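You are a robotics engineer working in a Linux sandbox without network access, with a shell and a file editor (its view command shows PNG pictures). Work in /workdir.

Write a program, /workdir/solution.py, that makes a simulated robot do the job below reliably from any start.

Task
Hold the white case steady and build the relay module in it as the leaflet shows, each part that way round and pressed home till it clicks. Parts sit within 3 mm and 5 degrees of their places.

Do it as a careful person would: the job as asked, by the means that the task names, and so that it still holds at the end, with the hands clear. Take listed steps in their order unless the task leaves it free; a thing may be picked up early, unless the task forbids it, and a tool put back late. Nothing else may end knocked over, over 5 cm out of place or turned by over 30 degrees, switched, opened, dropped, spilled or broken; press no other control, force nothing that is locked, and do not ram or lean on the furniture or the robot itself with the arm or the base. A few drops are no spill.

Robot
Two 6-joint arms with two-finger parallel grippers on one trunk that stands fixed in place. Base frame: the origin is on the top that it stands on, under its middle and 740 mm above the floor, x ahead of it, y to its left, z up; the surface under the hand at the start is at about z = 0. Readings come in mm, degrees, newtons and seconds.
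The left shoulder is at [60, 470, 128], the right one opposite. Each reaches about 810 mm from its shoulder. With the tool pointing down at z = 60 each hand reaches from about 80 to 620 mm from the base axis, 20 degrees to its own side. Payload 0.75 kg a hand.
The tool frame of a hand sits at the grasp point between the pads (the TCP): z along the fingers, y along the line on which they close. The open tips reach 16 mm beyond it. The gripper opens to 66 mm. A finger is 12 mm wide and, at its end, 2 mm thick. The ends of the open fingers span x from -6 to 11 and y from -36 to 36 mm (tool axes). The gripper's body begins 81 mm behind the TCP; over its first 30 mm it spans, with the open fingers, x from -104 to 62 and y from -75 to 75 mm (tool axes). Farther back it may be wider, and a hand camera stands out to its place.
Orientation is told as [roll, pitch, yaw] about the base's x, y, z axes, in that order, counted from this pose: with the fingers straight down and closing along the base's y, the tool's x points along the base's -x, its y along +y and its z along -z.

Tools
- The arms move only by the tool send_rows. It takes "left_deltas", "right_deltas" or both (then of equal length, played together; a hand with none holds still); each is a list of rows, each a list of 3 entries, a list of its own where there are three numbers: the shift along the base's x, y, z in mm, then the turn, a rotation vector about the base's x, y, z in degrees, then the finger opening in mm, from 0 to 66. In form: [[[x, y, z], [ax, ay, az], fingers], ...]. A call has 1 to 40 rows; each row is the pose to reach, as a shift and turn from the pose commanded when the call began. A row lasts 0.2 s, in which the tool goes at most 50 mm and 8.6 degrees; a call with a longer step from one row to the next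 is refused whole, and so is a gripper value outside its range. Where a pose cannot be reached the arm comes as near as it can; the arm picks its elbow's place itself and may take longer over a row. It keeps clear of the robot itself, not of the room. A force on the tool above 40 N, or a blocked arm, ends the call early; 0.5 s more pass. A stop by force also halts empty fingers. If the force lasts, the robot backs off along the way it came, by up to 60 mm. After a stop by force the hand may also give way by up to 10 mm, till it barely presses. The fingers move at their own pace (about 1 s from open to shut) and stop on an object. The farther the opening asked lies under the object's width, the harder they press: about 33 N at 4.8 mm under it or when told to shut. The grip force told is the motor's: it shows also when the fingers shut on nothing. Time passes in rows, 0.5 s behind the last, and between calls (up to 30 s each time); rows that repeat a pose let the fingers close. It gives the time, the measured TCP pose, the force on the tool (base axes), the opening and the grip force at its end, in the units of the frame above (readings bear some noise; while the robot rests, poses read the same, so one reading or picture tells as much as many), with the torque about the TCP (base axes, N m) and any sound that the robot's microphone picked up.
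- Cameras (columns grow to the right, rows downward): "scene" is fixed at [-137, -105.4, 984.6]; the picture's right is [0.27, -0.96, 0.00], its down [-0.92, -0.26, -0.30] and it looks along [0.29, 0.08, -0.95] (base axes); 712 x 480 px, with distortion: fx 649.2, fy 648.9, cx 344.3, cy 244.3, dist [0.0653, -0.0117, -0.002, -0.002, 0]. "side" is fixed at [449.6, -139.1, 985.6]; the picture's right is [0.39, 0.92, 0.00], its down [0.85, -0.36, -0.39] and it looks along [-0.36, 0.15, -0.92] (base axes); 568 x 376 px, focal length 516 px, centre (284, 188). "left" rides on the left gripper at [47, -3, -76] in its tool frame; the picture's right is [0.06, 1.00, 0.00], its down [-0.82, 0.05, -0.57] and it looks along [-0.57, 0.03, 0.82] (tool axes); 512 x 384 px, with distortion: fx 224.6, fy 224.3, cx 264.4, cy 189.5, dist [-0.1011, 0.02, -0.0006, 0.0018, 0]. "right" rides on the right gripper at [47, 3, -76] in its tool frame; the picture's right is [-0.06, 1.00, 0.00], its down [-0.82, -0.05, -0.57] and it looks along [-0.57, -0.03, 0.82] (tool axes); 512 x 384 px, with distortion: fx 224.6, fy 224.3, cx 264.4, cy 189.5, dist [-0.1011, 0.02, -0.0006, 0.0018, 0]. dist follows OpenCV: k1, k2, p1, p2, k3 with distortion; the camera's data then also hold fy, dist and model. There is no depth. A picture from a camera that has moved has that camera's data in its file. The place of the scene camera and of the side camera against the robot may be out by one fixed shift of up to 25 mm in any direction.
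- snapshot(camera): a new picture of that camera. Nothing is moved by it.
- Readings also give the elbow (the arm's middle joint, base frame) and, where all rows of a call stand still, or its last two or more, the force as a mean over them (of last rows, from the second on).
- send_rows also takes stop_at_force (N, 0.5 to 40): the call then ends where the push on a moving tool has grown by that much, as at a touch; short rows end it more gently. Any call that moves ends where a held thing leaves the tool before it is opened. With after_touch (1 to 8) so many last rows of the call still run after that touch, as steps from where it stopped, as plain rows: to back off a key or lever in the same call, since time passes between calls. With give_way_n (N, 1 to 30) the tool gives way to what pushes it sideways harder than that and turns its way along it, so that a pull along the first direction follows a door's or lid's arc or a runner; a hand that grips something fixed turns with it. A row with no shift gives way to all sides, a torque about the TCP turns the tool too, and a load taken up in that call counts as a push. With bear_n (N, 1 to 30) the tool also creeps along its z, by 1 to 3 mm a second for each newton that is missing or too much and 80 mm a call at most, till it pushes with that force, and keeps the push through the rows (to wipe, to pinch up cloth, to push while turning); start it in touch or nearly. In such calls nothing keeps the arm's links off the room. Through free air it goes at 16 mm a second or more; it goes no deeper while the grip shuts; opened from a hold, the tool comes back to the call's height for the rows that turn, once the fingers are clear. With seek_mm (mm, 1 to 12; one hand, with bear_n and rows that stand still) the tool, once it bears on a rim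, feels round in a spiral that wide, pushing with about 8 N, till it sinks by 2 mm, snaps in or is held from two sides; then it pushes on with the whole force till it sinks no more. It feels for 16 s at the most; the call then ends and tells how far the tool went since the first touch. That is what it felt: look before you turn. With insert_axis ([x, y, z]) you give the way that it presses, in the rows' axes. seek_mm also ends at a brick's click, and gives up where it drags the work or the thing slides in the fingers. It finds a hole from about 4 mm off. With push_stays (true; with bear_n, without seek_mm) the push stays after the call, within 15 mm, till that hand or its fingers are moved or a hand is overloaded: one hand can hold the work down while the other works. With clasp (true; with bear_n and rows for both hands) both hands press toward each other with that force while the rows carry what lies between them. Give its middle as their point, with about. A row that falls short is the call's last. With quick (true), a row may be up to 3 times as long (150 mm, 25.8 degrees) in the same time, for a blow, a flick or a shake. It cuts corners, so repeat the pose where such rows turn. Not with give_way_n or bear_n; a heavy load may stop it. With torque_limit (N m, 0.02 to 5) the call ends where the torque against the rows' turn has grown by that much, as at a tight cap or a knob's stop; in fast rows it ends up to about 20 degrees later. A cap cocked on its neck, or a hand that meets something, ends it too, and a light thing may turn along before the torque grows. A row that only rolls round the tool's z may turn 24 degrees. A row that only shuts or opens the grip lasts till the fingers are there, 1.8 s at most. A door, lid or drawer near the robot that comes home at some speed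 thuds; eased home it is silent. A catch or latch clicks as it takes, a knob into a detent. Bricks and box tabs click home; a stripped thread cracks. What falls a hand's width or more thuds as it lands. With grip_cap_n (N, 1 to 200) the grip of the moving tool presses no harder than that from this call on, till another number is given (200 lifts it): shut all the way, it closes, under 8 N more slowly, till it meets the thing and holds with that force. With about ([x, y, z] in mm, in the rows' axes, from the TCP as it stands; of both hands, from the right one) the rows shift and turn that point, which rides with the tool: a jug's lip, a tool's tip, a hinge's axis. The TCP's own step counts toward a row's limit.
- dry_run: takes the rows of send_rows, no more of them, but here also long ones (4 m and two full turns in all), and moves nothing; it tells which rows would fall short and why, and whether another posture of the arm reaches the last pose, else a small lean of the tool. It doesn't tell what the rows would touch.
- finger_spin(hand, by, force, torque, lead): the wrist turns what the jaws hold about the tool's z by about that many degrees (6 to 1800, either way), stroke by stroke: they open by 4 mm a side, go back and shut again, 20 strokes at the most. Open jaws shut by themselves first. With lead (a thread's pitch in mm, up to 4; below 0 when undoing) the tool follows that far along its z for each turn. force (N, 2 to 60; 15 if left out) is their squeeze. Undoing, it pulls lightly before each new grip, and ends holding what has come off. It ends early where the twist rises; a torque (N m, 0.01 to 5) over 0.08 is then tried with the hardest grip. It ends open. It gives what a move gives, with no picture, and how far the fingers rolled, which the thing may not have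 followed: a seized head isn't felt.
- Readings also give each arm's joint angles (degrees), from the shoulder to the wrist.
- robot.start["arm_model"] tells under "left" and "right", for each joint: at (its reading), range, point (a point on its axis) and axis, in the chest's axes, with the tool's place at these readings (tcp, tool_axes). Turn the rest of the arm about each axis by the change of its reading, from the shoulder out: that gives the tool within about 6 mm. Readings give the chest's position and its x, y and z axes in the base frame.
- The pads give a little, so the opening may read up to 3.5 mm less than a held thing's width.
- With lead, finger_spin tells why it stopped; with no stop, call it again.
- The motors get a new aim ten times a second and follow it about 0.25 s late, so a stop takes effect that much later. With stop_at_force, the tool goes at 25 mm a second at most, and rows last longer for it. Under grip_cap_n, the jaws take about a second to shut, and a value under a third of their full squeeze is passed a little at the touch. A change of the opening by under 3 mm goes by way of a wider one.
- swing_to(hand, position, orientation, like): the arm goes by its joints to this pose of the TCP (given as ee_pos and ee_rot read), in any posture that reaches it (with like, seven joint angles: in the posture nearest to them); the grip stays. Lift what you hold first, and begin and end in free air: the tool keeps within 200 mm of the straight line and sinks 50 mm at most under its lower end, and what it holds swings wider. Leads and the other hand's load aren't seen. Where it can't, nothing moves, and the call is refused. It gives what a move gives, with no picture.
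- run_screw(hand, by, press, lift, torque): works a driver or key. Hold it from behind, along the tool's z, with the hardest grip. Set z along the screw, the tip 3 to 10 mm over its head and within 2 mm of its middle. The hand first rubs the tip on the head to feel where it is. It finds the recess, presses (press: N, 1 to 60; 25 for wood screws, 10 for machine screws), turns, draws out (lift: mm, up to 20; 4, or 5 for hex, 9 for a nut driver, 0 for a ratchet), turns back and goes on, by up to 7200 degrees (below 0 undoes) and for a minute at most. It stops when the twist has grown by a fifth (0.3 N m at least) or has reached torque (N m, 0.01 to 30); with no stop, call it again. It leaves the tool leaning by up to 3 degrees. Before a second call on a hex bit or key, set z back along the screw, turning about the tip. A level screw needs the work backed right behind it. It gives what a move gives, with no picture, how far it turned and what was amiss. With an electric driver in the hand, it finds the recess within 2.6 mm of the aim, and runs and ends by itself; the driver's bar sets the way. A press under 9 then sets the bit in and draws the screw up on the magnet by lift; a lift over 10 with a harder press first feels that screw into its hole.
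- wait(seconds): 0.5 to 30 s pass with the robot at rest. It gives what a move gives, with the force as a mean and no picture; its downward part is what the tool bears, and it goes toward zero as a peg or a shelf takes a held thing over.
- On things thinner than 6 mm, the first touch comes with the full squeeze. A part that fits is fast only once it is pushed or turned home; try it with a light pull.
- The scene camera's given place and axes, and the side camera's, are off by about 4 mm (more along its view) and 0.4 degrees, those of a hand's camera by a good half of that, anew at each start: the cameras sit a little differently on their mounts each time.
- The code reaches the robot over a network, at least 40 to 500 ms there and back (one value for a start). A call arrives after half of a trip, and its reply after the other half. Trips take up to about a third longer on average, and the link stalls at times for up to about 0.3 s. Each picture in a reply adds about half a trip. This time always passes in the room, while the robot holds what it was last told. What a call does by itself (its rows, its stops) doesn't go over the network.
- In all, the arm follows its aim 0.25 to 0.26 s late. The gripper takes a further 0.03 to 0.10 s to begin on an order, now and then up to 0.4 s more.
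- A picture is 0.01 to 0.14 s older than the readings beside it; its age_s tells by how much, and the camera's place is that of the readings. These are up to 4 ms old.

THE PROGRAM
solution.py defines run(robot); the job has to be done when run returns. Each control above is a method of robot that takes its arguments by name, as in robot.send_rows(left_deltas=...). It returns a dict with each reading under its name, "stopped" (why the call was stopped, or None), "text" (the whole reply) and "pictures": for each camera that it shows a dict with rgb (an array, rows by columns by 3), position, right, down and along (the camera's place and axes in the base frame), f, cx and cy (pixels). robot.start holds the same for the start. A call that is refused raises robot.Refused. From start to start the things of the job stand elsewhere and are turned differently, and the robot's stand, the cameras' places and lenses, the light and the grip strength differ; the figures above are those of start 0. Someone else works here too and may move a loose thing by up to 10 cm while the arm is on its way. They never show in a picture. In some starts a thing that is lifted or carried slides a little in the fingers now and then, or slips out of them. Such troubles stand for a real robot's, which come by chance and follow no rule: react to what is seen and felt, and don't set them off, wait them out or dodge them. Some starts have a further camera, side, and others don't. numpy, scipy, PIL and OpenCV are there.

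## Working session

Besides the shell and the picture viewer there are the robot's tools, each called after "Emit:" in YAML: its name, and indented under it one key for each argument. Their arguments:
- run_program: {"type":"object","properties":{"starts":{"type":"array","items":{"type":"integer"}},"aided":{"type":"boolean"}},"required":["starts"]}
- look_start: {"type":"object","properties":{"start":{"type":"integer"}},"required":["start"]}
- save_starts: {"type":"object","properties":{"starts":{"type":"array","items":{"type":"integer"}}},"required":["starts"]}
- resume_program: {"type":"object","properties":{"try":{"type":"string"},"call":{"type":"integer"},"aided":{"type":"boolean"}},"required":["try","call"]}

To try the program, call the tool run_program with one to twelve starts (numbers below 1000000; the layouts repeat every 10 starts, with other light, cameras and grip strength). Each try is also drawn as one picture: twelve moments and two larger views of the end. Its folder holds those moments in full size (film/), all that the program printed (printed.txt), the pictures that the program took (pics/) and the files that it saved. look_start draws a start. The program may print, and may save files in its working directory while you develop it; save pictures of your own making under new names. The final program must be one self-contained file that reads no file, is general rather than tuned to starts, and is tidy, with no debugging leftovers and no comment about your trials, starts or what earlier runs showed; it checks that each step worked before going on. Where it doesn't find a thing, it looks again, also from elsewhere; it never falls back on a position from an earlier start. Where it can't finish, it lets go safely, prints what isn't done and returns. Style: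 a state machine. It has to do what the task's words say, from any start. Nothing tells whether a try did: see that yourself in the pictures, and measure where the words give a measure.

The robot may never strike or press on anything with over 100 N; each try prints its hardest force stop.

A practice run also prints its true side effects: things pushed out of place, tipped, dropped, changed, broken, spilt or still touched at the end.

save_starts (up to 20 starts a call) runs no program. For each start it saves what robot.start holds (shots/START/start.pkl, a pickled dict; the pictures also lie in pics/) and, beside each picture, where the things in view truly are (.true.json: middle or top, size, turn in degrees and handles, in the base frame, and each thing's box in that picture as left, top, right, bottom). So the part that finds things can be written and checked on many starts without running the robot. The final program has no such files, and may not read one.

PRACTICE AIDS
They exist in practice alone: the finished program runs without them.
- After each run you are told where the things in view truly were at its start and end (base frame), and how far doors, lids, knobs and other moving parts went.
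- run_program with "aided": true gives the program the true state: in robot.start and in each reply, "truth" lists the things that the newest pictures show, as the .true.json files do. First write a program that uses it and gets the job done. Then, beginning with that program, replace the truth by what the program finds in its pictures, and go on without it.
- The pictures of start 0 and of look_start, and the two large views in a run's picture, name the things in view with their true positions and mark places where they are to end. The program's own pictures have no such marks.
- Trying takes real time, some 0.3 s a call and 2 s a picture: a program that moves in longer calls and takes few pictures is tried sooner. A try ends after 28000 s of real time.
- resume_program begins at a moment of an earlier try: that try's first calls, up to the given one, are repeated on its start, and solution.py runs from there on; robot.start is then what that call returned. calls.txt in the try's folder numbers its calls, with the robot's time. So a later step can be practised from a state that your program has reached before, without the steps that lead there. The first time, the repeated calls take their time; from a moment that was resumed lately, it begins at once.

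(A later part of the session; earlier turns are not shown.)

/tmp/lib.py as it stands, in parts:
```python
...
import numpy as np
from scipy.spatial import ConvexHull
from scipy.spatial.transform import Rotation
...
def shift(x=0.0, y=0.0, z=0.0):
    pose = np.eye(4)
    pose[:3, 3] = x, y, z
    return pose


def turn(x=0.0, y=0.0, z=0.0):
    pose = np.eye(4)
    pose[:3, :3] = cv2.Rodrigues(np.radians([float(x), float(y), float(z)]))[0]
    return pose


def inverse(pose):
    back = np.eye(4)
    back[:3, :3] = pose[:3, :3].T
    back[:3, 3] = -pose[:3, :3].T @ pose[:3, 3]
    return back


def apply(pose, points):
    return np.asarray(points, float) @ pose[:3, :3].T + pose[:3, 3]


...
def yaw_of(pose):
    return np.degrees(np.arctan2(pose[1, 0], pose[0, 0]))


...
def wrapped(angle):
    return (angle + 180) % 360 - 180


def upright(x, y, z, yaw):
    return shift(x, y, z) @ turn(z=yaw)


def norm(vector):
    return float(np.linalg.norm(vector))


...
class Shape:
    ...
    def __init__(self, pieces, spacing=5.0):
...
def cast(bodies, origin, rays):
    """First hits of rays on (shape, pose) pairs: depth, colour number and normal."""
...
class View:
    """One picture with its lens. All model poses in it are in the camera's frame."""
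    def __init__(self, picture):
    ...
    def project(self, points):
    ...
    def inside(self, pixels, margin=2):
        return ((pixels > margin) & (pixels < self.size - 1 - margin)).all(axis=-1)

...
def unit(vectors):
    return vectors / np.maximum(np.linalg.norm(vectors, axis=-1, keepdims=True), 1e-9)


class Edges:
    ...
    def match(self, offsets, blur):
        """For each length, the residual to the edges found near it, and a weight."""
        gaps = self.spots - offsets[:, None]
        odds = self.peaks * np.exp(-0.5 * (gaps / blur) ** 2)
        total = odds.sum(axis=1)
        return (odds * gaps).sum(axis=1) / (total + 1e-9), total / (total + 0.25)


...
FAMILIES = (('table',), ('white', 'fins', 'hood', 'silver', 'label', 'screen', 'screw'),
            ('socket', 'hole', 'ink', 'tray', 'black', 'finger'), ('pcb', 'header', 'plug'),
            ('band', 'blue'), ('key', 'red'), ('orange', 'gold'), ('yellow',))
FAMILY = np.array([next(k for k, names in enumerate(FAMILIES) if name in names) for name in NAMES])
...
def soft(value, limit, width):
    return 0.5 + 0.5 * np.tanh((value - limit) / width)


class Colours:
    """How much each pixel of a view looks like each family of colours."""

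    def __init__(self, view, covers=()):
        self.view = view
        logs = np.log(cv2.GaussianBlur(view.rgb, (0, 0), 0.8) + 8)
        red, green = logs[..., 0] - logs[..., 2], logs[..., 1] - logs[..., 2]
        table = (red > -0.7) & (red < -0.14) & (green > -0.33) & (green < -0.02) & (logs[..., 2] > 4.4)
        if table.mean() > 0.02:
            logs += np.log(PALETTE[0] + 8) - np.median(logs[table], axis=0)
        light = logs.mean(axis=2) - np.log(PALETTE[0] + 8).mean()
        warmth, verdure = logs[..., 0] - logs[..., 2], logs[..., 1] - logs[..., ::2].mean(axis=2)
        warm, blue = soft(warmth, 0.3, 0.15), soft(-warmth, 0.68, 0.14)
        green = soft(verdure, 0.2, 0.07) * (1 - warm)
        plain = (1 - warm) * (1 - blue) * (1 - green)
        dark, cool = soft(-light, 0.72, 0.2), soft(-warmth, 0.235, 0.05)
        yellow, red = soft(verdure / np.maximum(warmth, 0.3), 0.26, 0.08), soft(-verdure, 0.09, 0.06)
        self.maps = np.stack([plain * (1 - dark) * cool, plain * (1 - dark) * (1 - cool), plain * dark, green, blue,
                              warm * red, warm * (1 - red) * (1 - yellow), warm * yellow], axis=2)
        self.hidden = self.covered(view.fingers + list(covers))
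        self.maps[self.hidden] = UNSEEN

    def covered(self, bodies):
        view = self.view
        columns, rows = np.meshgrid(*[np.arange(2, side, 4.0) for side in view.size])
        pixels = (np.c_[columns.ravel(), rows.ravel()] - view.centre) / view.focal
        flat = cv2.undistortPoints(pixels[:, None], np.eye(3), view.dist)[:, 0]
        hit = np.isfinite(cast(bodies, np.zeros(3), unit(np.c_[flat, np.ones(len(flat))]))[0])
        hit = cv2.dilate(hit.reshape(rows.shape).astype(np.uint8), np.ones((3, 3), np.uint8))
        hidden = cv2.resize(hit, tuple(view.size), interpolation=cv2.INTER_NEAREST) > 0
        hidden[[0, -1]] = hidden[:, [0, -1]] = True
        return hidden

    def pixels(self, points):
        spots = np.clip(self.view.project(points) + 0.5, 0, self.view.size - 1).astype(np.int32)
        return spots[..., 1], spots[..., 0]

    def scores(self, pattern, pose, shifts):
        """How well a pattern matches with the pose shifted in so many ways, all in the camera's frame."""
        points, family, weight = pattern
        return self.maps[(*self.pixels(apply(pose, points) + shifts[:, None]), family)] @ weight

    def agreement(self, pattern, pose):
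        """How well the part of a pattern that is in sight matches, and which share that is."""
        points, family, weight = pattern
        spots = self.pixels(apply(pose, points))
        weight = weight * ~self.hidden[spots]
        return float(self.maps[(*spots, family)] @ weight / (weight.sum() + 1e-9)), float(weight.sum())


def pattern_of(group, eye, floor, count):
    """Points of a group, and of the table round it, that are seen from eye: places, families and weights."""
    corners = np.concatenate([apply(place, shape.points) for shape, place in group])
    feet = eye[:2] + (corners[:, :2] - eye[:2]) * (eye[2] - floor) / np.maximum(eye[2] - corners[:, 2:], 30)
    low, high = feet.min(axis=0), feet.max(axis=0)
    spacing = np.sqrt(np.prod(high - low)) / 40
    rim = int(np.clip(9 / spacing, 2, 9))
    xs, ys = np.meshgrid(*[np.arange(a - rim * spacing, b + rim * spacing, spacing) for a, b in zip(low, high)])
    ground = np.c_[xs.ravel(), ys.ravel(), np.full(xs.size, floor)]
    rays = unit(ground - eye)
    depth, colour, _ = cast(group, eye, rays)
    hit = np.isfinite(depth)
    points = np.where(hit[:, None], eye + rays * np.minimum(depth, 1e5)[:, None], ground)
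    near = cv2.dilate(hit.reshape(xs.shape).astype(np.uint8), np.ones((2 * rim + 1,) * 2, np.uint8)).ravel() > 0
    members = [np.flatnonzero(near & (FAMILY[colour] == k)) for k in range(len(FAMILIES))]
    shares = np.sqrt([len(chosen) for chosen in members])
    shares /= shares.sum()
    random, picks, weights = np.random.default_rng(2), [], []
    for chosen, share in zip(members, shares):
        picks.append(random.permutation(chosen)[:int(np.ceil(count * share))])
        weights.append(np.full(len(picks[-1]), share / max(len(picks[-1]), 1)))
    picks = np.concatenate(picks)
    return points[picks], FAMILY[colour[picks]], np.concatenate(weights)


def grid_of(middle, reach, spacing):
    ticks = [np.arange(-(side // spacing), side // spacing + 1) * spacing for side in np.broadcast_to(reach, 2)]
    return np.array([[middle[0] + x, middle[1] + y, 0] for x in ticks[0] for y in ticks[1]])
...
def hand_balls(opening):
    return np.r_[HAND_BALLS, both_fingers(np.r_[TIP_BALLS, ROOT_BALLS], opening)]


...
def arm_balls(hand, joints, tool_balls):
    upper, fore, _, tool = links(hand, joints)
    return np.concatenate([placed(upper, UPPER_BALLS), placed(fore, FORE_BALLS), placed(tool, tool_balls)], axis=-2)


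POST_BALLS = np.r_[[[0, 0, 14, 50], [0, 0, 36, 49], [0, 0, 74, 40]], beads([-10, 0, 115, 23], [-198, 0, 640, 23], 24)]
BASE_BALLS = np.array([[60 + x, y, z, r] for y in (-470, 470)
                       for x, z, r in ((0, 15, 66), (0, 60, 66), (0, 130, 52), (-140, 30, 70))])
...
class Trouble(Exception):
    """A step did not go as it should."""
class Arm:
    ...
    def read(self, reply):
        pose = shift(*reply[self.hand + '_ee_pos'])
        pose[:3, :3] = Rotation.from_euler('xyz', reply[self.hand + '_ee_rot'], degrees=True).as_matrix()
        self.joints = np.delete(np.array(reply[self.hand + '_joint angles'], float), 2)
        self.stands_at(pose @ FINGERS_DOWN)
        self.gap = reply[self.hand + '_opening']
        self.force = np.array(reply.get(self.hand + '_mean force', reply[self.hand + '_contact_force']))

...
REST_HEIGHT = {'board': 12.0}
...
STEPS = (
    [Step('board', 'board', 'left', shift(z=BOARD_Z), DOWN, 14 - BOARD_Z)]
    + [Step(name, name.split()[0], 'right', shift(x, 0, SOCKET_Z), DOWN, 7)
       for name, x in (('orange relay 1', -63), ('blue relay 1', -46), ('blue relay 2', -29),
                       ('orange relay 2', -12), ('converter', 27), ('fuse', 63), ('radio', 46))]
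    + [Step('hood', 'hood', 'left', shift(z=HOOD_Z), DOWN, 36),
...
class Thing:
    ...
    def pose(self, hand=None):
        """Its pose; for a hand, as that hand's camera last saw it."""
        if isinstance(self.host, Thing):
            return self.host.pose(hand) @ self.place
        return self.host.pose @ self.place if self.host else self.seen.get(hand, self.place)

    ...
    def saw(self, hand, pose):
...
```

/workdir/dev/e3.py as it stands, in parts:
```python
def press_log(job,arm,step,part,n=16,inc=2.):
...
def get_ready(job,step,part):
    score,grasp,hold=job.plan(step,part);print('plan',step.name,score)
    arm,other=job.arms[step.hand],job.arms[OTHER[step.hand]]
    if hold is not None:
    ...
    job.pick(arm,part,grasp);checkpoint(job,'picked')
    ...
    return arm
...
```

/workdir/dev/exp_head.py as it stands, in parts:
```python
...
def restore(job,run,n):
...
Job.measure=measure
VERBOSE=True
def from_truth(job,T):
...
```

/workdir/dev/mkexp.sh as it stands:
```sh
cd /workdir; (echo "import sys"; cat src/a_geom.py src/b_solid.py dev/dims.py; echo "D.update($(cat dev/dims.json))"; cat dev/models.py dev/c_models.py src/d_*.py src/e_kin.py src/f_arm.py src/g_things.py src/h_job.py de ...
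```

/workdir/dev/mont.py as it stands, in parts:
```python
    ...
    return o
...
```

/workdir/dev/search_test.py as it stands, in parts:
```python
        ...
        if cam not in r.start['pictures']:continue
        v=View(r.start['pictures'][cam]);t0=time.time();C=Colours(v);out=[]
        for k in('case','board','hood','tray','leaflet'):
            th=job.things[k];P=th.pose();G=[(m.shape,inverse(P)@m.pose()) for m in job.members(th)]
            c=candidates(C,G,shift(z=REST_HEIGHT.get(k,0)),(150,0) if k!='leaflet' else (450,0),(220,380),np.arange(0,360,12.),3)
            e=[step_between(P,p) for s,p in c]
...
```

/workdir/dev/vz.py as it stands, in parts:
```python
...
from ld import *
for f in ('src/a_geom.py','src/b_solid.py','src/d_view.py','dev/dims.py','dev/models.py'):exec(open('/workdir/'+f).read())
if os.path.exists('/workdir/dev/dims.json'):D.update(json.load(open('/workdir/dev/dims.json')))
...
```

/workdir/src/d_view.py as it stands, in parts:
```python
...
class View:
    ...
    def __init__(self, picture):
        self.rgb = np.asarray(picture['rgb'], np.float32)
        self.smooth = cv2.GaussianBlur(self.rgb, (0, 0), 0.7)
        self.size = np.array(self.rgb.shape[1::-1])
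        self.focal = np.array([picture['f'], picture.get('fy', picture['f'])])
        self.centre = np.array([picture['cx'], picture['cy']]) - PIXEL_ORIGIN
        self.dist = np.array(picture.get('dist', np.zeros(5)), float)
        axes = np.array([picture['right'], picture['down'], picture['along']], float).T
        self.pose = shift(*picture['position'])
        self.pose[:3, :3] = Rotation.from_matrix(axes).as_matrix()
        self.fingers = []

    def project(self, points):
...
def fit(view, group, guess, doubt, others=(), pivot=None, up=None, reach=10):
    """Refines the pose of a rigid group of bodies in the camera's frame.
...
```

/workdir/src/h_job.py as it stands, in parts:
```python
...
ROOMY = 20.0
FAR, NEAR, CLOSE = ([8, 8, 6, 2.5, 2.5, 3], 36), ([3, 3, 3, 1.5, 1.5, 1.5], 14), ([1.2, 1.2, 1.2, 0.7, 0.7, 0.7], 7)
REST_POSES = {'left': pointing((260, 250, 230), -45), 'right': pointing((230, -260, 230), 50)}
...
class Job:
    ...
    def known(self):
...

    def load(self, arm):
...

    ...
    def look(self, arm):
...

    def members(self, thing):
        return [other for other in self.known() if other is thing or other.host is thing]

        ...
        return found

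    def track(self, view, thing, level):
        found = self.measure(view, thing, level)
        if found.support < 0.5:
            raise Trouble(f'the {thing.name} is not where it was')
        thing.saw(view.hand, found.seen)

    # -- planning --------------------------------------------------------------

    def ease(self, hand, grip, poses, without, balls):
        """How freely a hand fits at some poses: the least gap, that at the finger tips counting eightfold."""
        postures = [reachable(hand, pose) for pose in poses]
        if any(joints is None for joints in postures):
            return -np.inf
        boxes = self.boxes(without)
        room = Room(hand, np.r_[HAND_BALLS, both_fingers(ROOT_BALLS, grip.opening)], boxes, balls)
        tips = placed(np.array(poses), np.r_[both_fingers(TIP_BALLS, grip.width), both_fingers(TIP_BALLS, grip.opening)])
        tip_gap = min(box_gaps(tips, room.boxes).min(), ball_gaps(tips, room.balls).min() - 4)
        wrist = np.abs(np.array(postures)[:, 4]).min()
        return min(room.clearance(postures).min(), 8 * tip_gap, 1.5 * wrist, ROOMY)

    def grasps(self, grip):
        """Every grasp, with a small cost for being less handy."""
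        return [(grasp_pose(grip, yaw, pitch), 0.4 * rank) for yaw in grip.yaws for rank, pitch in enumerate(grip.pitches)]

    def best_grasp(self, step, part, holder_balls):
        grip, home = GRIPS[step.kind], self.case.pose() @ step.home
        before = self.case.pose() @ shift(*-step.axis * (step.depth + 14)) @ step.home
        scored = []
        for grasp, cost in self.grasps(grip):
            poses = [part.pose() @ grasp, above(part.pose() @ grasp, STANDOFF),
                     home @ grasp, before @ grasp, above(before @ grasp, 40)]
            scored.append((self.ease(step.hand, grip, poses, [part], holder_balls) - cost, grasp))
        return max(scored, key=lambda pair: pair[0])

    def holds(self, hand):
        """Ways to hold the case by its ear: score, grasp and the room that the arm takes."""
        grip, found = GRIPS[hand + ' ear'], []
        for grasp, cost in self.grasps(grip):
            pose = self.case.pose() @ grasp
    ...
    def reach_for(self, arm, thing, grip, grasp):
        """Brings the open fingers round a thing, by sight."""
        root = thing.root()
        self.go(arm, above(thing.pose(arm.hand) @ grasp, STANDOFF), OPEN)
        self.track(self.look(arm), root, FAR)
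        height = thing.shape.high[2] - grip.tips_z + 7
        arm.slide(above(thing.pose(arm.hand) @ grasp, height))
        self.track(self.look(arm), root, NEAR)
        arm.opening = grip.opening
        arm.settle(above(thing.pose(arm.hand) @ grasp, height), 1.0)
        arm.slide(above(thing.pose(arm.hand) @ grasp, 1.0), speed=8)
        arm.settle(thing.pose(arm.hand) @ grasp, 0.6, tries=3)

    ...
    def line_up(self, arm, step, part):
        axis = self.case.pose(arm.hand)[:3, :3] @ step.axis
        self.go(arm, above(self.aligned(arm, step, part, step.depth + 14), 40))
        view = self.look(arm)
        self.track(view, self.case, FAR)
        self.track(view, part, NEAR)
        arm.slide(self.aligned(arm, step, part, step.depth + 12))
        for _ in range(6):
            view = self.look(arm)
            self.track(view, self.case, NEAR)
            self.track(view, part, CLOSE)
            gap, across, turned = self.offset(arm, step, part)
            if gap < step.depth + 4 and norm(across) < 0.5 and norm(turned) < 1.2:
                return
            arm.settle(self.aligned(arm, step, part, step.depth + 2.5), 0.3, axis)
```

View /workdir/v/a.png

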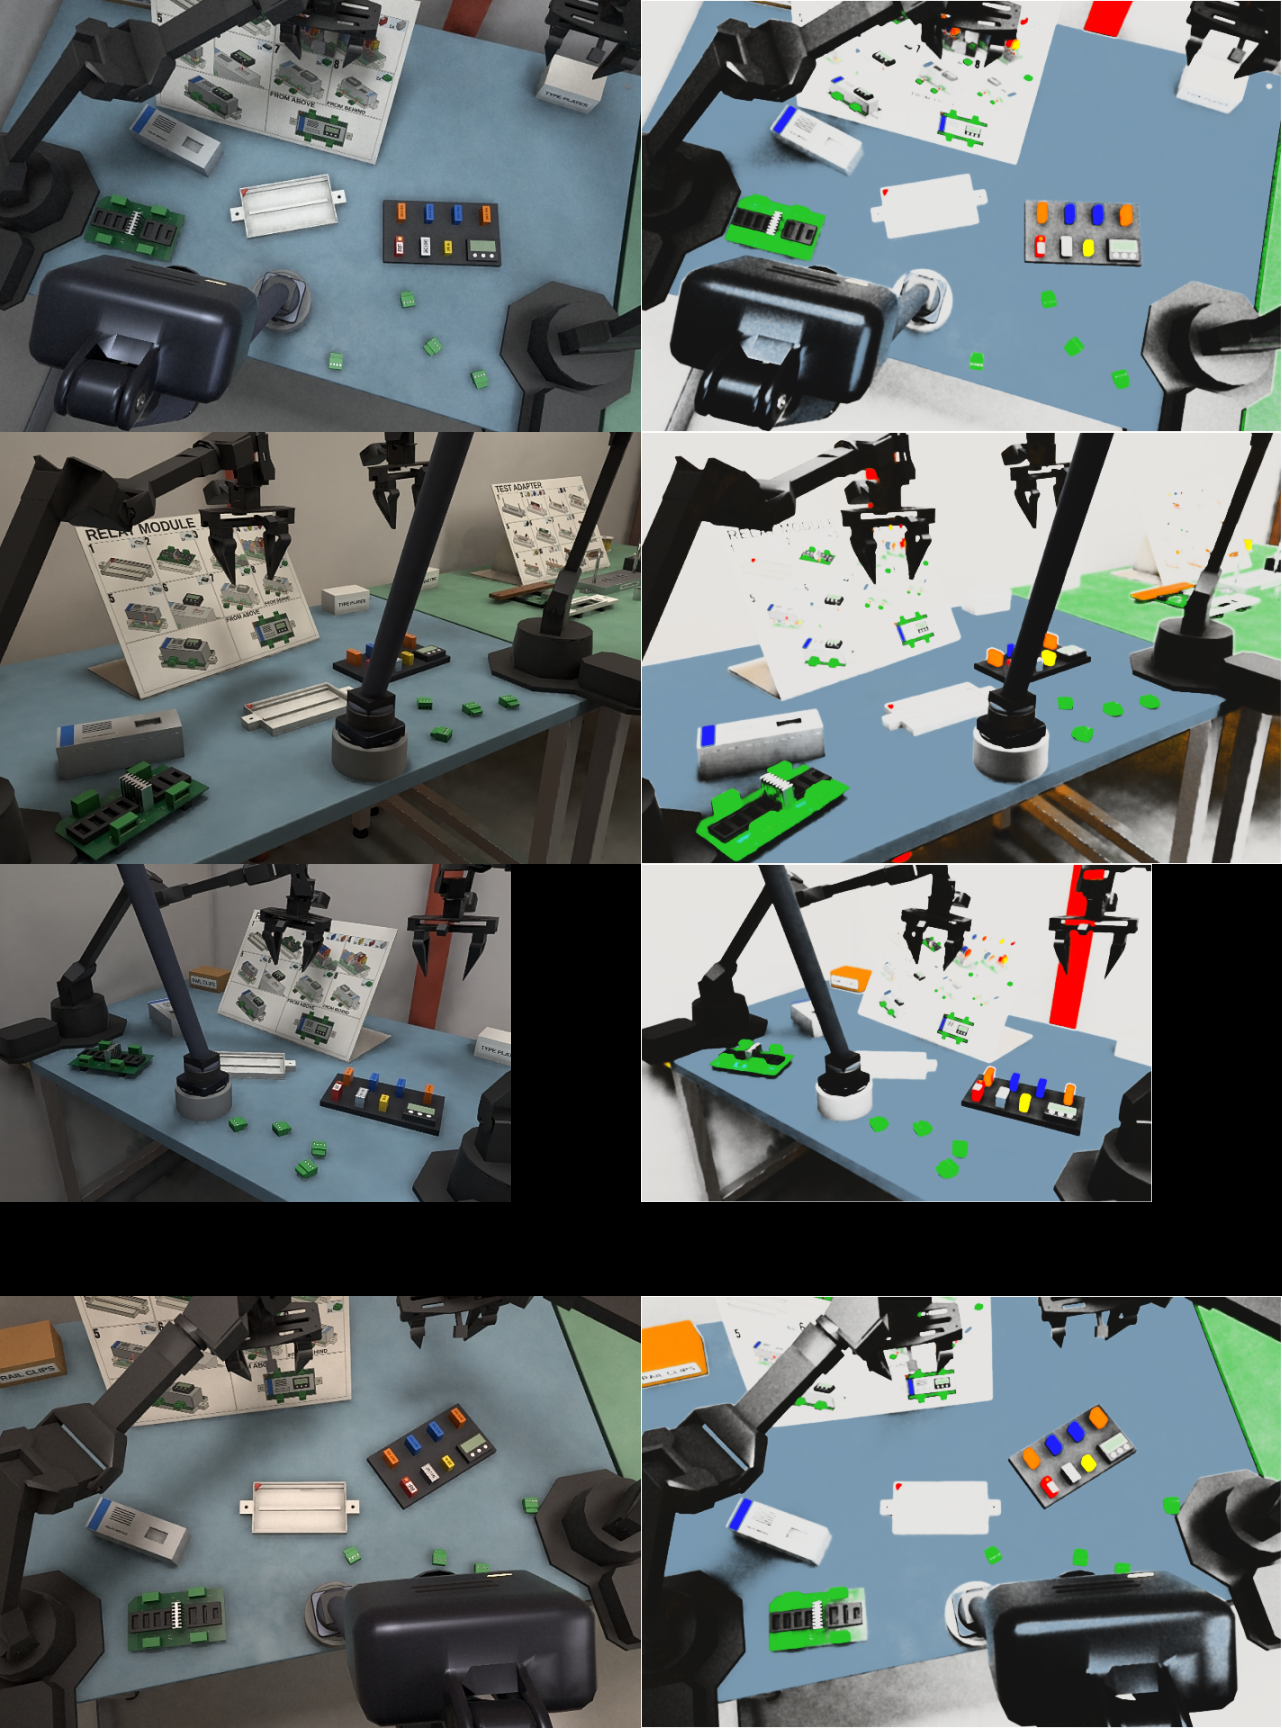

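```bash
cd /workdir; python - <<'EOF'
p='src/d_wsearch.py';s=open(p).read()
s=s.replace("""        dark, cool = soft(-light, 0.72, 0.2), soft(-warmth, 0.235, 0.05)
""","""        dark, lit, cool = soft(-light, 0.45, 0.15), soft(light, -0.9, 0.15), soft(-warmth, 0.235, 0.05)
""").replace("""np.stack([plain * (1 - dark) * cool, plain * (1 - dark) * (1 - cool), plain * dark, green, blue,
                              warm * red,""","""np.stack([plain * lit * cool, plain * lit * (1 - cool), plain * dark, green, blue,
                              warm * red,""")
i=s.index("    def scores(self");
s=s[:i]+'''    def scores(self, pattern, pose, shifts):
        """How well a pattern matches with the pose shifted in so many ways, all in the camera's frame."""
        points, family, parts, shares = pattern
        spots = self.pixels(apply(pose, points).astype(np.float32) + shifts[:, None].astype(np.float32))
        return np.exp(np.log(self.maps[(*spots, family)] @ parts + 0.04) @ shares)

    def agreement(self, pattern, pose):
        """How well the part of a pattern that is in sight matches, and which share that is."""
        points, family, parts, shares = pattern
        spots = self.pixels(apply(pose, points))
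        in_sight = ~self.hidden[spots]
        shares = shares * (in_sight @ parts)
        means = (self.maps[(*spots, family)] * in_sight) @ parts / (in_sight @ parts + 1e-9)
        return float(np.exp(np.log(means + 0.04) @ shares / (shares.sum() + 1e-9))), float(shares.sum())


def pattern_of(group, eye, floor, count):
    """Points of a group, and of the table round it, as seen from eye; each family of colours counts by itself."""
    corners = np.concatenate([apply(place, shape.edges[:, 0]) for shape, place in group])
    feet = eye[:2] + (corners[:, :2] - eye[:2]) * (eye[2] - floor) / np.maximum(eye[2] - corners[:, 2:], 60)
    low, high = feet.min(axis=0), feet.max(axis=0)
    spacing = np.sqrt(np.prod(high - low) / (8 * count))
    rim = int(np.clip(9 / spacing, 2, 9))
    xs, ys = np.meshgrid(*[np.arange(a - rim * spacing, b + rim * spacing, spacing) for a, b in zip(low, high)])
    ground = np.c_[xs.ravel(), ys.ravel(), np.full(xs.size, floor)]
    rays = unit(ground - eye)
    depth, colour, _ = cast(group, eye, rays)
    hit = np.isfinite(depth)
    points = np.where(hit[:, None], eye + rays * np.minimum(depth, 1e5)[:, None], ground)
    near = cv2.dilate(hit.reshape(xs.shape).astype(np.uint8), np.ones((2 * rim + 1,) * 2, np.uint8)).ravel() > 0
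    members = [np.flatnonzero(near & (FAMILY[colour] == k)) for k in range(len(FAMILIES))]
    shares = np.sqrt([len(chosen) for chosen in members])
    shares /= shares.sum()
    random = np.random.default_rng(2)
    picks = np.concatenate([random.permutation(chosen)[:int(np.ceil(count * share))]
                            for chosen, share in zip(members, shares)])
    family = FAMILY[colour[picks]]
    parts = np.eye(len(FAMILIES), dtype=np.float32)[family]
    return points[picks], family, parts / np.maximum(parts.sum(axis=0), 1), shares


def grid_of(middle, reach, spacing):
    ticks = [np.arange(-(side // spacing), side // spacing + 1) * spacing for side in np.broadcast_to(reach, 2)]
    return np.array([[middle[0] + x, middle[1] + y, 0] for x in ticks[0] for y in ticks[1]])


def candidates(colours, group, base, middle, reach, yaws, count):
    """Likely poses of a group that lies like base, anywhere within reach of the middle."""
    view, camera = colours.view, inverse(colours.view.pose)
    size = norm(group[0][0].high[:2] - group[0][0].low[:2])
    spacing = np.clip(size / 14, 4, 12)
    group = [(shape, base @ place) for shape, place in group]

    def seen_at(spot, yaw, points):
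        return pattern_of(group, apply(inverse(upright(*spot, yaw)), view.pose[:3, 3]), 0, points)

    def swept(pattern, spots, yaw):
        return colours.scores(pattern, camera @ turn(z=yaw), spots @ camera[:3, :3].T)

    spots = grid_of(middle, reach, spacing)
    spots = spots[view.inside(view.project(apply(camera, spots)), -60)]
    if not len(spots):
        return []
    scores = np.array([swept(seen_at(spots.mean(axis=0), yaw, 80), spots, yaw) for yaw in yaws])
    found = []
    for _ in range(count):
        row, column = np.unravel_index(scores.argmax(), scores.shape)
        spot, yaw = spots[column], yaws[row]
        scores[np.ix_(np.abs(wrapped(yaws - yaw)) < 50, np.linalg.norm(spots - spot, axis=1) < size / 3)] = 0
        for fineness in (2, 5):
            pattern, near = seen_at(spot, yaw, 240), grid_of(spot, 4.1 * spacing / fineness, spacing / fineness)
            turns = yaw + np.arange(-3, 4) * 8 / fineness
            local = np.array([swept(pattern, near, turned) for turned in turns])
            row, column = np.unravel_index(local.argmax(), local.shape)
            spot, yaw = near[column], turns[row]
        found.append((float(local.max()), upright(*spot, yaw) @ base))
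    return sorted(found, key=lambda pair: -pair[0])
'''
open(p,'w').write(s)
p='dev/search_test.py';s=open(p).read()
s=s.replace("(220,380),np.arange(0,360,12.),3)","(220,380) if k!='leaflet' else (170,220),np.arange(0,360,12.) if k!='leaflet' else np.arange(-132,-47,6.),3)")
open(p,'w').write(s)
EOF
cd dev; OUT=/tmp/lib.py sh mkexp.sh; python search_test.py 0 1 2 3 4 5 6 7 8 9
```

```text
0 scene case 0.93/0.81 7,-18,-0 | boar 0.89/0.89 5,-15,-2 | hood 0.84/0.66 5,-18,-0 | tray 0.93/0.41 5,-18,-0 | leaf 0.71/0.64 -107,-80,47 2.9s
0 side case 0.83/0.75 -1,-16,-0 | boar 0.86/0.84 -1,-13,-1 | hood 0.68/0.65 -4,-16,-4 | tray 0.84/0.52 -1,-15,-0 | leaf 0.70/0.68 16,-49,-18 2.5s
1 scene case 0.91/0.83 -25,-9,1 | boar 0.87/0.81 -25,-8,-1 | hood 0.79/0.68 -28,-9,-0 | tray 0.92/0.48 -24,-5,1 | leaf 0.70/0.68 -25,-26,-2 2.7s
1 side case 0.82/0.76 -25,-1,-1 | boar 0.77/0.74 -27,-1,1 | hood 0.50/0.48 -220,-233,-111 | tray 0.88/0.35 -21,-4,-0 | leaf 0.58/0.52 87,-190,46 2.3s
2 scene case 0.86/0.77 -6,-16,2 | boar 0.77/0.71 -5,-12,-0 | hood 0.59/0.56 -1,-14,-14 | tray 0.94/0.52 -4,-15,1 | leaf 0.61/0.58 -128,-157,55 2.4s
2 side case 0.81/0.80 -3,-8,-2 | boar 0.64/0.58 -5,3,1 | hood 0.55/0.49 2,-618,-89 | tray 0.93/0.36 -0,-12,-1 | leaf 0.60/0.47 -19,-337,-35 2.4s
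3 scene case 0.85/0.79 20,14,-1 | boar 0.87/0.84 21,17,-1 | hood 0.64/0.60 17,16,-5 | tray 0.94/0.50 22,12,0 | leaf 0.71/0.64 -25,12,-12 2.6s
3 side case 0.86/0.80 10,8,-1 | boar 0.53/0.51 14,3,-177 | hood 0.79/0.55 9,4,-3 | tray 0.89/0.50 11,10,0 | leaf 0.63/0.58 -9,-132,2 2.6s
4 scene case 0.84/0.76 -6,4,-1 | boar 0.92/0.89 -8,6,1 | hood 0.65/0.59 -38,-529,-120 | tray 0.91/0.38 -5,0,1 | leaf 0.74/0.62 -7,4,1 2.6s
4 side case 0.72/0.63 14,2,166 | boar 0.71/0.65 -8,18,-1 | hood 0.57/0.57 102,-376,2 | tray 0.89/0.50 -5,6,1 | leaf 0.52/0.47 -125,-71,41 2.4s
5 scene case 0.90/0.82 18,12,-1 | boar 0.89/0.89 17,14,-0 | hood 0.88/0.68 17,16,1 | tray 0.89/0.37 19,11,2 | leaf 0.68/0.63 -21,2,-23 2.6s
5 side case 0.84/0.79 12,8,-2 | boar 0.79/0.75 11,16,2 | hood 0.66/0.53 12,8,-0 | tray 0.91/0.51 13,8,1 | leaf 0.63/0.59 32,98,-30 2.6s
6 scene case 0.88/0.78 -1,-8,-1 | boar 0.88/0.84 -1,-3,-0 | hood 0.68/0.66 -2,-9,-1 | tray 0.93/0.45 -4,-11,0 | leaf 0.65/0.63 -45,-50,14 2.6s
6 side case 0.77/0.73 7,-6,5 | boar 0.76/0.76 -1,-1,179 | hood 0.52/0.50 -16,-260,24 | tray 0.84/0.45 -2,-13,1 | leaf 0.56/0.52 -192,-188,21 2.4s
7 scene case 0.87/0.76 -12,-14,0 | boar 0.92/0.87 -13,-11,1 | hood 0.73/0.63 -16,-13,-3 | tray 0.90/0.51 -12,-16,1 | leaf 0.66/0.64 -51,-7,-2 2.6s
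7 side case 0.84/0.82 -12,-10,0 | boar 0.52/0.50 -83,-655,-46 | hood 0.52/0.52 107,-468,-145 | tray 0.88/0.51 -14,-15,1 | leaf 0.50/0.47 -0,-175,34 2.5s
8 scene case 0.83/0.72 -13,15,3 | boar 0.74/0.62 -11,15,-1 | hood 0.70/0.55 -16,15,-0 | tray 0.53/0.50 -23,18,-3 | leaf 0.54/0.45 -110,181,12 2.5s
8 side case 0.83/0.81 -2,22,-1 | boar 0.82/0.80 -3,21,1 | hood 0.69/0.68 -2,19,2 | tray 0.90/0.44 -2,19,1 | leaf 0.68/0.61 -8,12,-1 2.3s
9 scene case 0.83/0.70 -24,7,1 | boar 0.89/0.88 -24,7,-0 | hood 0.66/0.66 -70,-528,-170 | tray 0.92/0.37 -25,9,1 | leaf 0.79/0.67 -57,6,-2 2.3s
9 side case 0.81/0.75 -30,24,-0 | boar 0.65/0.63 -36,32,176 | hood 0.57/0.51 -28,37,1 | tray 0.90/0.51 -24,17,-3 | leaf 0.67/0.64 -18,-233,4 2.5s
```

```bash
cd /workdir; python - <<'EOF'
p='src/d_wsearch.py';s=open(p).read()
i=s.index("def pattern_of");j=s.index("def grid_of")
s=s[:i]+'''def pattern_of(group, eye, floor, count):
    """Points of a group, and of the table round its foot, as seen from eye.

    They fall into parts by colour and by side, and every part has to match.
    """
    outline = np.concatenate([apply(place, shape.points) for shape, place in group])
    feet = eye[:2] + (outline[:, :2] - eye[:2]) * (eye[2] - floor) / np.maximum(eye[2] - outline[:, 2:], 60)
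    low, high = np.maximum(feet.min(axis=0), -240), np.minimum(feet.max(axis=0), 240)
    spacing = np.sqrt(np.prod(np.maximum(high - low, 10)) / (8 * count))
    rim = int(np.clip(9 / spacing, 2, 9))
    xs, ys = np.meshgrid(*[np.arange(a - rim * spacing, b + rim * spacing, spacing) for a, b in zip(low, high)])
    ground = np.c_[xs.ravel(), ys.ravel(), np.full(xs.size, floor)]
    rays = unit(ground - eye)
    depth, colour, _ = cast(group, eye, rays)
    hit = np.isfinite(depth)
    points = np.where(hit[:, None], eye + rays * np.minimum(depth, 1e5)[:, None], ground)
    near = cv2.dilate(hit.reshape(xs.shape).astype(np.uint8), np.ones((2 * rim + 1,) * 2, np.uint8)).ravel() > 0
    near &= cKDTree(outline[outline[:, 2] < floor + 16]).query(points)[0] < np.where(hit, 80, 45)
    family, part = FAMILY[colour], 4 * FAMILY[colour]
    for large in np.flatnonzero(np.bincount(family[near], minlength=1) > 0.15 * near.sum()):
        own = points[near & (family == large), :2]
        x, y = ((points[:, :2] - own.mean(axis=0)) / (own.std(axis=0) + 1)).T
        part += (family == large) * (2 * (x > y) + (x > -y))
    members = [np.flatnonzero(near & (part == k)) for k in np.unique(part[near])]
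    shares = np.sqrt([len(chosen) for chosen in members])
    shares /= shares.sum()
    random = np.random.default_rng(2)
    picks = [random.permutation(chosen)[:int(np.ceil(count * share))] for chosen, share in zip(members, shares)]
    parts = np.repeat(np.eye(len(picks), dtype=np.float32), [len(chosen) for chosen in picks], axis=0)
    picks = np.concatenate(picks)
    return points[picks], family[picks], parts / parts.sum(axis=0), shares


'''+s[j:]
s=s.replace("""    def __init__(self, view, covers=()):""","""    def __init__(self, view, covers=(), balls=()):""").replace("self.hidden = self.covered(view.fingers + list(covers))","self.hidden = self.covered(view.fingers + list(covers), balls)").replace("def covered(self, bodies):","def covered(self, bodies, balls):").replace("""        hidden = cv2.resize(hit, tuple(view.size), interpolation=cv2.INTER_NEAREST) > 0
""","""        hidden = cv2.resize(hit, tuple(view.size), interpolation=cv2.INTER_NEAREST)
        for ball in balls:
            centre = apply(inverse(view.pose), ball[:3])
            if centre[2] > max(60, 0.6 * norm(centre[:2])):
                radius = int((ball[3] + 8) * view.focal[0] / centre[2])
                cv2.circle(hidden, tuple(int(value) for value in view.project(centre)), radius, 1, -1)
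        hidden = hidden > 0
""")
open(p,'w').write(s)
p='src/a_geom.py';s=open(p).read()
s=s.replace("import ConvexHull","import ConvexHull, cKDTree");open(p,'w').write(s)
p='dev/search_test.py';s=open(p).read()
s=s.replace("C=Colours(v)","C=Colours(v,(),np.concatenate([POST_BALLS,BASE_BALLS]+[arm_balls(h,a.joints,hand_balls(66)) for h,a in job.arms.items()]))")
open(p,'w').write(s)
EOF
cd dev; OUT=/tmp/lib.py sh mkexp.sh; python search_test.py 0 1 2 3 4 5 6 7 8 9
```

```text
0 scene case 0.95/0.89 5,-18,-0 | boar 0.90/0.87 7,-17,-1 | hood 0.86/0.68 10,-18,1 | tray 0.95/0.52 5,-18,-0 | leaf 0.88/0.66 10,-18,0 2.8s
0 side case 0.88/0.85 -3,-16,-0 | boar 0.86/0.85 -3,-16,1 | hood 0.66/0.63 -39,-477,-120 | tray 0.88/0.55 -1,-15,-0 | leaf 0.67/0.64 -86,28,-34 2.4s
1 scene case 0.85/0.76 -25,-7,-179 | boar 0.89/0.81 -27,-8,1 | hood 0.87/0.64 -29,-9,-0 | tray 0.91/0.54 -25,-7,0 | leaf 0.90/0.70 -25,-6,1 2.6s
1 side case 0.84/0.79 -19,-3,-171 | boar 0.77/0.69 -31,11,-179 | hood 0.75/0.71 -157,-203,121 | tray 0.85/0.54 -21,-9,-1 | leaf 0.82/0.62 -17,-81,-1 2.4s
2 scene case 0.90/0.85 -5,-16,2 | boar 0.77/0.74 -6,-14,-0 | hood 0.71/0.69 137,-307,8 | tray 0.91/0.53 -4,-15,1 | leaf 0.93/0.87 -7,-24,0 2.7s
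2 side case 0.90/0.87 -3,-10,1 | boar 0.61/0.56 -12,-1,-170 | hood 0.71/0.69 -301,-397,154 | tray 0.94/0.52 -0,-15,1 | leaf 0.67/0.56 -35,-124,-0 2.5s
3 scene case 0.88/0.85 20,14,-1 | boar 0.82/0.80 19,15,-1 | hood 0.72/0.64 18,16,-5 | tray 0.93/0.53 20,12,0 | leaf 0.80/0.77 27,10,-1 2.7s
3 side case 0.91/0.89 10,8,-1 | boar 0.56/0.54 -5,89,14 | hood 0.82/0.79 11,6,-179 | tray 0.92/0.51 11,10,0 | leaf 0.66/0.61 -210,72,23 2.7s
4 scene case 0.91/0.86 -6,2,0 | boar 0.91/0.89 -8,6,1 | hood 0.70/0.65 135,-180,11 | tray 0.94/0.54 -8,0,1 | leaf 0.78/0.63 -6,-18,1 2.8s
4 side case 0.73/0.67 4,8,-3 | boar 0.62/0.59 -6,16,-176 | hood 0.75/0.67 104,-384,24 | tray 0.91/0.56 -8,5,-1 | leaf 0.93/0.91 2,34,-3 2.5s
5 scene case 0.94/0.91 19,12,-1 | boar 0.91/0.90 17,12,-179 | hood 0.92/0.64 20,14,-1 | tray 0.91/0.54 19,11,-1 | leaf 0.92/0.66 20,12,0 3.0s
5 side case 0.90/0.89 12,10,-2 | boar 0.73/0.68 9,24,-176 | hood 0.77/0.69 15,8,2 | tray 0.87/0.54 13,7,1 | leaf 0.91/0.78 22,-52,0 2.6s
6 scene case 0.94/0.87 -1,-6,-1 | boar 0.88/0.83 -1,-5,-0 | hood 0.76/0.60 -2,-9,0 | tray 0.95/0.55 -4,-11,0 | leaf 0.79/0.71 1,-14,-1 2.8s
6 side case 0.80/0.75 3,-6,-3 | boar 0.79/0.77 -3,-1,-180 | hood 0.68/0.66 -51,-259,80 | tray 0.90/0.59 -1,-11,0 | leaf 0.94/0.84 7,13,-1 2.5s
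7 scene case 0.89/0.85 -12,-16,-2 | boar 0.93/0.87 -13,-11,-1 | hood 0.87/0.65 -13,-13,-0 | tray 0.91/0.51 -12,-15,1 | leaf 0.90/0.70 -7,-16,1 2.8s
7 side case 0.89/0.86 -12,-10,0 | boar 0.64/0.63 -14,-5,4 | hood 0.75/0.63 108,-427,18 | tray 0.87/0.55 -14,-15,1 | leaf 0.90/0.88 -15,-46,5 2.6s
8 scene case 0.87/0.84 -14,15,-180 | boar 0.53/0.53 4,-379,178 | hood 0.75/0.65 -20,16,-0 | tray 0.68/0.57 -20,22,-0 | leaf 0.91/0.90 -20,24,-3 2.7s
8 side case 0.91/0.88 -2,22,-0 | boar 0.82/0.81 -3,23,-1 | hood 0.78/0.64 -2,21,1 | tray 0.93/0.52 -2,22,-1 | leaf 0.81/0.77 -230,-108,1 2.6s
9 scene case 0.87/0.81 -24,7,0 | boar 0.90/0.85 -24,7,0 | hood 0.65/0.62 -199,-302,58 | tray 0.92/0.57 -25,9,1 | leaf 0.74/0.67 -25,-9,-0 2.8s
9 side case 0.82/0.79 -28,29,-0 | boar 0.61/0.55 -39,46,6 | hood 0.66/0.65 -154,-312,124 | tray 0.90/0.51 -21,17,1 | leaf 0.74/0.74 -215,-2,-25 2.7s
```

```bash
cd /workdir; python - <<'EOF'
p='src/d_wsearch.py';s=open(p).read()
old=s[s.index("    members = [np.flatnonzero(near & (part == k))"):s.index("    random = np.random.default_rng(2)")]
s=s.replace(old,'''    kinds = np.unique(part[near])
    members = [np.flatnonzero(near & (part == kind)) for kind in kinds]
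    roots = np.sqrt(np.bincount(family[near]))
    shares = np.maximum(roots / roots.sum(), np.minimum(0.05 * roots, 0.13))[kinds // 4] / np.bincount(kinds // 4)[kinds // 4]
    shares /= shares.sum()
''')
open(p,'w').write(s)
p='src/h_job.py';s=open(p).read()
old=s[s.index("    def track(self"):s.index("    # -- planning")]
s=s.replace(old,'''    def track(self, view, thing, level):
        found = self.measure(view, thing, level)
        if found.support < 0.5:
            raise Trouble(f'the {thing.name} is not where it was')
        thing.saw(view.hand, found.seen)

    def colours(self, view):
        if view.colours is None:
            arms = [arm for arm in self.arms.values() if arm.hand != view.hand]
            loads = [(load.shape, inverse(view.pose) @ load.pose()) for load in map(self.load, self.arms.values()) if load]
            balls = [arm_balls(arm.hand, arm.joints, hand_balls(arm.gap)) for arm in arms]
            view.colours = Colours(view, loads, np.concatenate([POST_BALLS, *balls]))
        return view.colours

    def rate(self, view, thing, guess):
        """Fits a thing near a guess, and tells how well edges and colours bear that out."""
        found, floor = self.measure(view, thing, WIDE, guess), -REST_HEIGHT.get(thing.kind, 0.0)
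        pattern = pattern_of(self.group(thing), inverse(found.pose)[:3, 3], floor, 400)
        agreement, in_sight = self.colours(view).agreement(pattern, found.pose)
        found.quality = min(found.support, 1.2) * agreement * min(in_sight / 0.4, 1)
        return found

    def search(self, view, thing, middle, reach, count=3):
        """The likeliest places of a thing that lies on the table, the best first."""
        yaws = np.arange(-132, -47, 6.0) if thing.kind == 'leaflet' else np.arange(0, 360, 12.0)
        base = shift(z=REST_HEIGHT.get(thing.kind, 0.0))
        guesses = candidates(self.colours(view), self.group(thing), base, middle, reach, yaws, count)
        found = [self.rate(view, thing, pose) for score, pose in guesses if score > max(0.4, guesses[0][0] - 0.2)]
        return sorted(found, key=lambda one: -one.quality)

    def spot(self, view, thing):
        """Finds a thing again that lies about where it was."""
        found = self.search(view, thing, thing.pose(view.hand)[:2, 3], 45, 2)
        if not found or found[0].quality < 0.4:
            raise Trouble(f'the {thing.name} is not where it was')
        thing.saw(view.hand, found[0].seen)

''')
old=s[s.index("    def members(self"):s.index("    def track(self")]
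s=s.replace(old,'''    def group(self, thing):
        """The shapes of a thing and of all that sits in it, with their places in its frame."""
        return [(thing.shape, np.eye(4))] + [(part.shape, part.place) for part in self.things.values() if part.host is thing]

    def measure(self, view, thing, level, guess=None):
        """Fits a thing near where it is expected."""
        camera, (doubt, reach) = inverse(view.pose), level
        others = [(other.shape, camera @ other.pose(view.hand)) for other in self.known()
                  if thing not in (other, other.host) and other.shape and other.kind != 'leaflet']
        guess = camera @ (thing.pose(view.hand) if guess is None else guess)
        found = fit(view, self.group(thing), guess, doubt, others, up=camera[:3, 2], reach=reach)
        if reach > 10:
            found = fit(view, self.group(thing), found.pose, CLOSE[0], others, up=camera[:3, 2], reach=CLOSE[1])
        found.seen = view.pose @ found.pose
        return found

''')
s=s.replace("self.track(self.look(arm), root, FAR)","self.spot(self.look(arm), root)").replace("self.track(view, self.case, FAR)","self.spot(view, self.case)")
s=s.replace("FAR, NEAR, CLOSE = ([8, 8, 6, 2.5, 2.5, 3], 36)","WIDE, NEAR, CLOSE = ([4, 4, 6, 2.5, 2.5, 2], 22)")
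open(p,'w').write(s)
p='src/d_view.py';s=open(p).read()
s=s.replace("        self.fingers = []\n","        self.hand, self.fingers, self.colours = None, [], None\n");open(p,'w').write(s)
p='dev/exp_head.py';s=open(p).read()
s=s.replace("VERBOSE=True","""_rate=Job.rate
def rate(job,view,thing,guess):
    f=_rate(job,view,thing,guess)
    if VERBOSE:print(f'      rate {f.quality:.2f} at',f.seen[:2,3].round(0),f'{yaw_of(f.seen):.0f}')
    return f
Job.rate=rate
VERBOSE=True""");open(p,'w').write(s)
EOF
cat > dev/e4.py <<'EOF'
def main(r):
    job=Job(r);restore(job,'012',14);step=STEPS[0];part=job.things['board']
    arm=get_ready(job,step,part)
    press_log(job,arm,step,part)
EOF
sh dev/mkexp.sh dev/e3.py dev/e4.py; cat runs/012*/calls.txt | head -20;  cat runs/012*/printed.txt
```

```text
1 2.8 s send_rows
2 2.9 s snapshot
3 5.7 s send_rows
4 5.8 s snapshot
5 7.6 s send_rows
6 12.6 s send_rows
7 12.7 s snapshot
8 14.6 s send_rows
9 14.7 s snapshot
10 16.3 s send_rows
11 17.1 s send_rows
12 17.9 s send_rows
13 18.7 s send_rows
14 19.9 s send_rows
15 24.7 s send_rows
16 24.8 s snapshot
True [-2.16 -0.77  1.45 -0.    0.05  0.1 ]
True [-0.13 -1.75 -3.56  0.08  0.01 -0.03]
CK 4 rest 4s
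plan board 15.304470287507433
   see 7 case sup 0.91 n 291 [ 0.4 -1.1  0.2 -1.3  0.7 -0.8] tilt 1.5 z 0.2
   see 9 case sup 0.81 n 245 [-0.9  0.3  0.2 -0.5 -0.3  0.2] tilt 1.8 z 0.4
CK 14 held 11s
   see 16 board sup 0.30 n 548 [ -2.8 -11.8   1.5   0.   -1.6   2. ] tilt 1.6 z 13.5
Traceback (most recent call last):
  File "solution.py", line 1231, in get_ready
    job.pick(arm,part,grasp);checkpoint(job,'picked')
    ~~~~~~~~^^^^^^^^^^^^^^^^
  File "solution.py", line 1135, in pick
    self.reach_for(arm, part, grip, grasp)
    ~~~~~~~~~~~~~~^^^^^^^^^^^^^^^^^^^^^^^^
  File "solution.py", line 1104, in reach_for
    self.track(self.look(arm), root, FAR)
    ~~~~~~~~~~^^^^^^^^^^^^^^^^^^^^^^^^^^^
  File "solution.py", line 1044, in track
    raise Trouble(f'the {thing.name} is not where it was')
<run_path>.Trouble: the board is not where it was
```

Emit:
resume_program:
  try: "012_start16"
  call: 14
  aided: true

```text
start 16: the program ran to its end; ended at 20 s after 0 calls; force stops 0; side effects: rm case is still touched; picture: runs/013_start16/film.png
truly, at the start (base frame, mm): white module case middle [187.0, 30.0, 7.0], turned -67.0 degrees; green relay board middle [-15.0, 231.0, 28.0], turned -110.0 degrees; orange relay middle [266.0, -163.0, 21.0], turned -88.0 degrees; blue relay middle [269.0, -259.0, 21.0], turned -88.0 degrees; blue relay middle [267.0, -211.0, 21.0], turned -88.0 degrees; orange relay middle [270.0, -307.0, 21.0], turned -88.0 degrees; silver converter module middle [207.0, -205.0, 20.0], turned -88.0 degrees; red radio module middle [206.0, -161.0, 22.0], turned -88.0 degrees; yellow fuse middle [208.0, -243.0, 19.0], turned -88.0 degrees; grey module hood middle [196.0, 259.0, 24.0], turned -121.0 degrees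; black display middle [210.0, -303.0, 15.0], turned -88.0 degrees; green terminal plug middle [89.0, -126.0, 7.0], turned -95.0 degrees; green terminal plug middle [42.0, -226.0, 7.0], turned -57.0 degrees; green terminal plug middle [7.0, -300.0, 7.0], turned 81.0 degrees; green terminal plug middle [-43.0, -245.0, 7.0], turned 82.0 degrees; leaflet middle [445.0, -12.0, 133.0], turned -97.0 degrees
truly, at the end (base frame, mm): white module case middle [186.0, 30.0, 7.0], turned -67.0 degrees; green relay board middle [-15.0, 231.0, 28.0], turned -110.0 degrees; orange relay middle [266.0, -163.0, 21.0], turned -88.0 degrees; blue relay middle [269.0, -259.0, 21.0], turned -88.0 degrees; blue relay middle [267.0, -211.0, 21.0], turned -88.0 degrees; orange relay middle [270.0, -307.0, 21.0], turned -88.0 degrees; silver converter module middle [207.0, -205.0, 20.0], turned -88.0 degrees; red radio module middle [206.0, -161.0, 22.0], turned -88.0 degrees; yellow fuse middle [208.0, -243.0, 19.0], turned -88.0 degrees; grey module hood middle [196.0, 259.0, 24.0], turned -121.0 degrees; black display middle [210.0, -303.0, 15.0], turned -88.0 degrees; green terminal plug middle [89.0, -126.0, 7.0], turned -95.0 degrees; green terminal plug middle [42.0, -226.0, 7.0], turned -57.0 degrees; green terminal plug middle [7.0, -300.0, 7.0], turned 81.0 degrees; green terminal plug middle [-43.0, -245.0, 7.0], turned 82.0 degrees; parts holder middle [240.0, -236.0, 6.0], turned -88.0 degrees
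Traceback (most recent call last):
  File "solution.py", line 1425, in main
    job=Job(r);restore(job,'012',14);step=STEPS[0];part=job.things['board']
  File "solution.py", line 1110, in __init__
    self.link = Link(robot)
                ~~~~^^^^^^^
  File "solution.py", line 945, in __init__
    self.arms = {hand: Arm(hand, self) for hand in HANDS}
                       ~~~^^^^^^^^^^^^
  File "solution.py", line 819, in __init__
    self.given_mount = self.mount = inverse(self.pose) @ View(link.reply['pictures'][hand]).pose
                                                              ~~~~~~~~~~~~~~~~~~~~~~^^^^^^
KeyError: 'left'
```

```bash
cd /workdir; python - <<'EOF'
p='src/f_arm.py';s=open(p).read()
s=s.replace("self.given_mount = self.mount = inverse(self.pose) @ View(link.reply['pictures'][hand]).pose","self.given_mount = self.mount = None");open(p,'w').write(s)
EOF
sh dev/mkexp.sh dev/e3.py dev/e4.py
```

```text
(no output)
```

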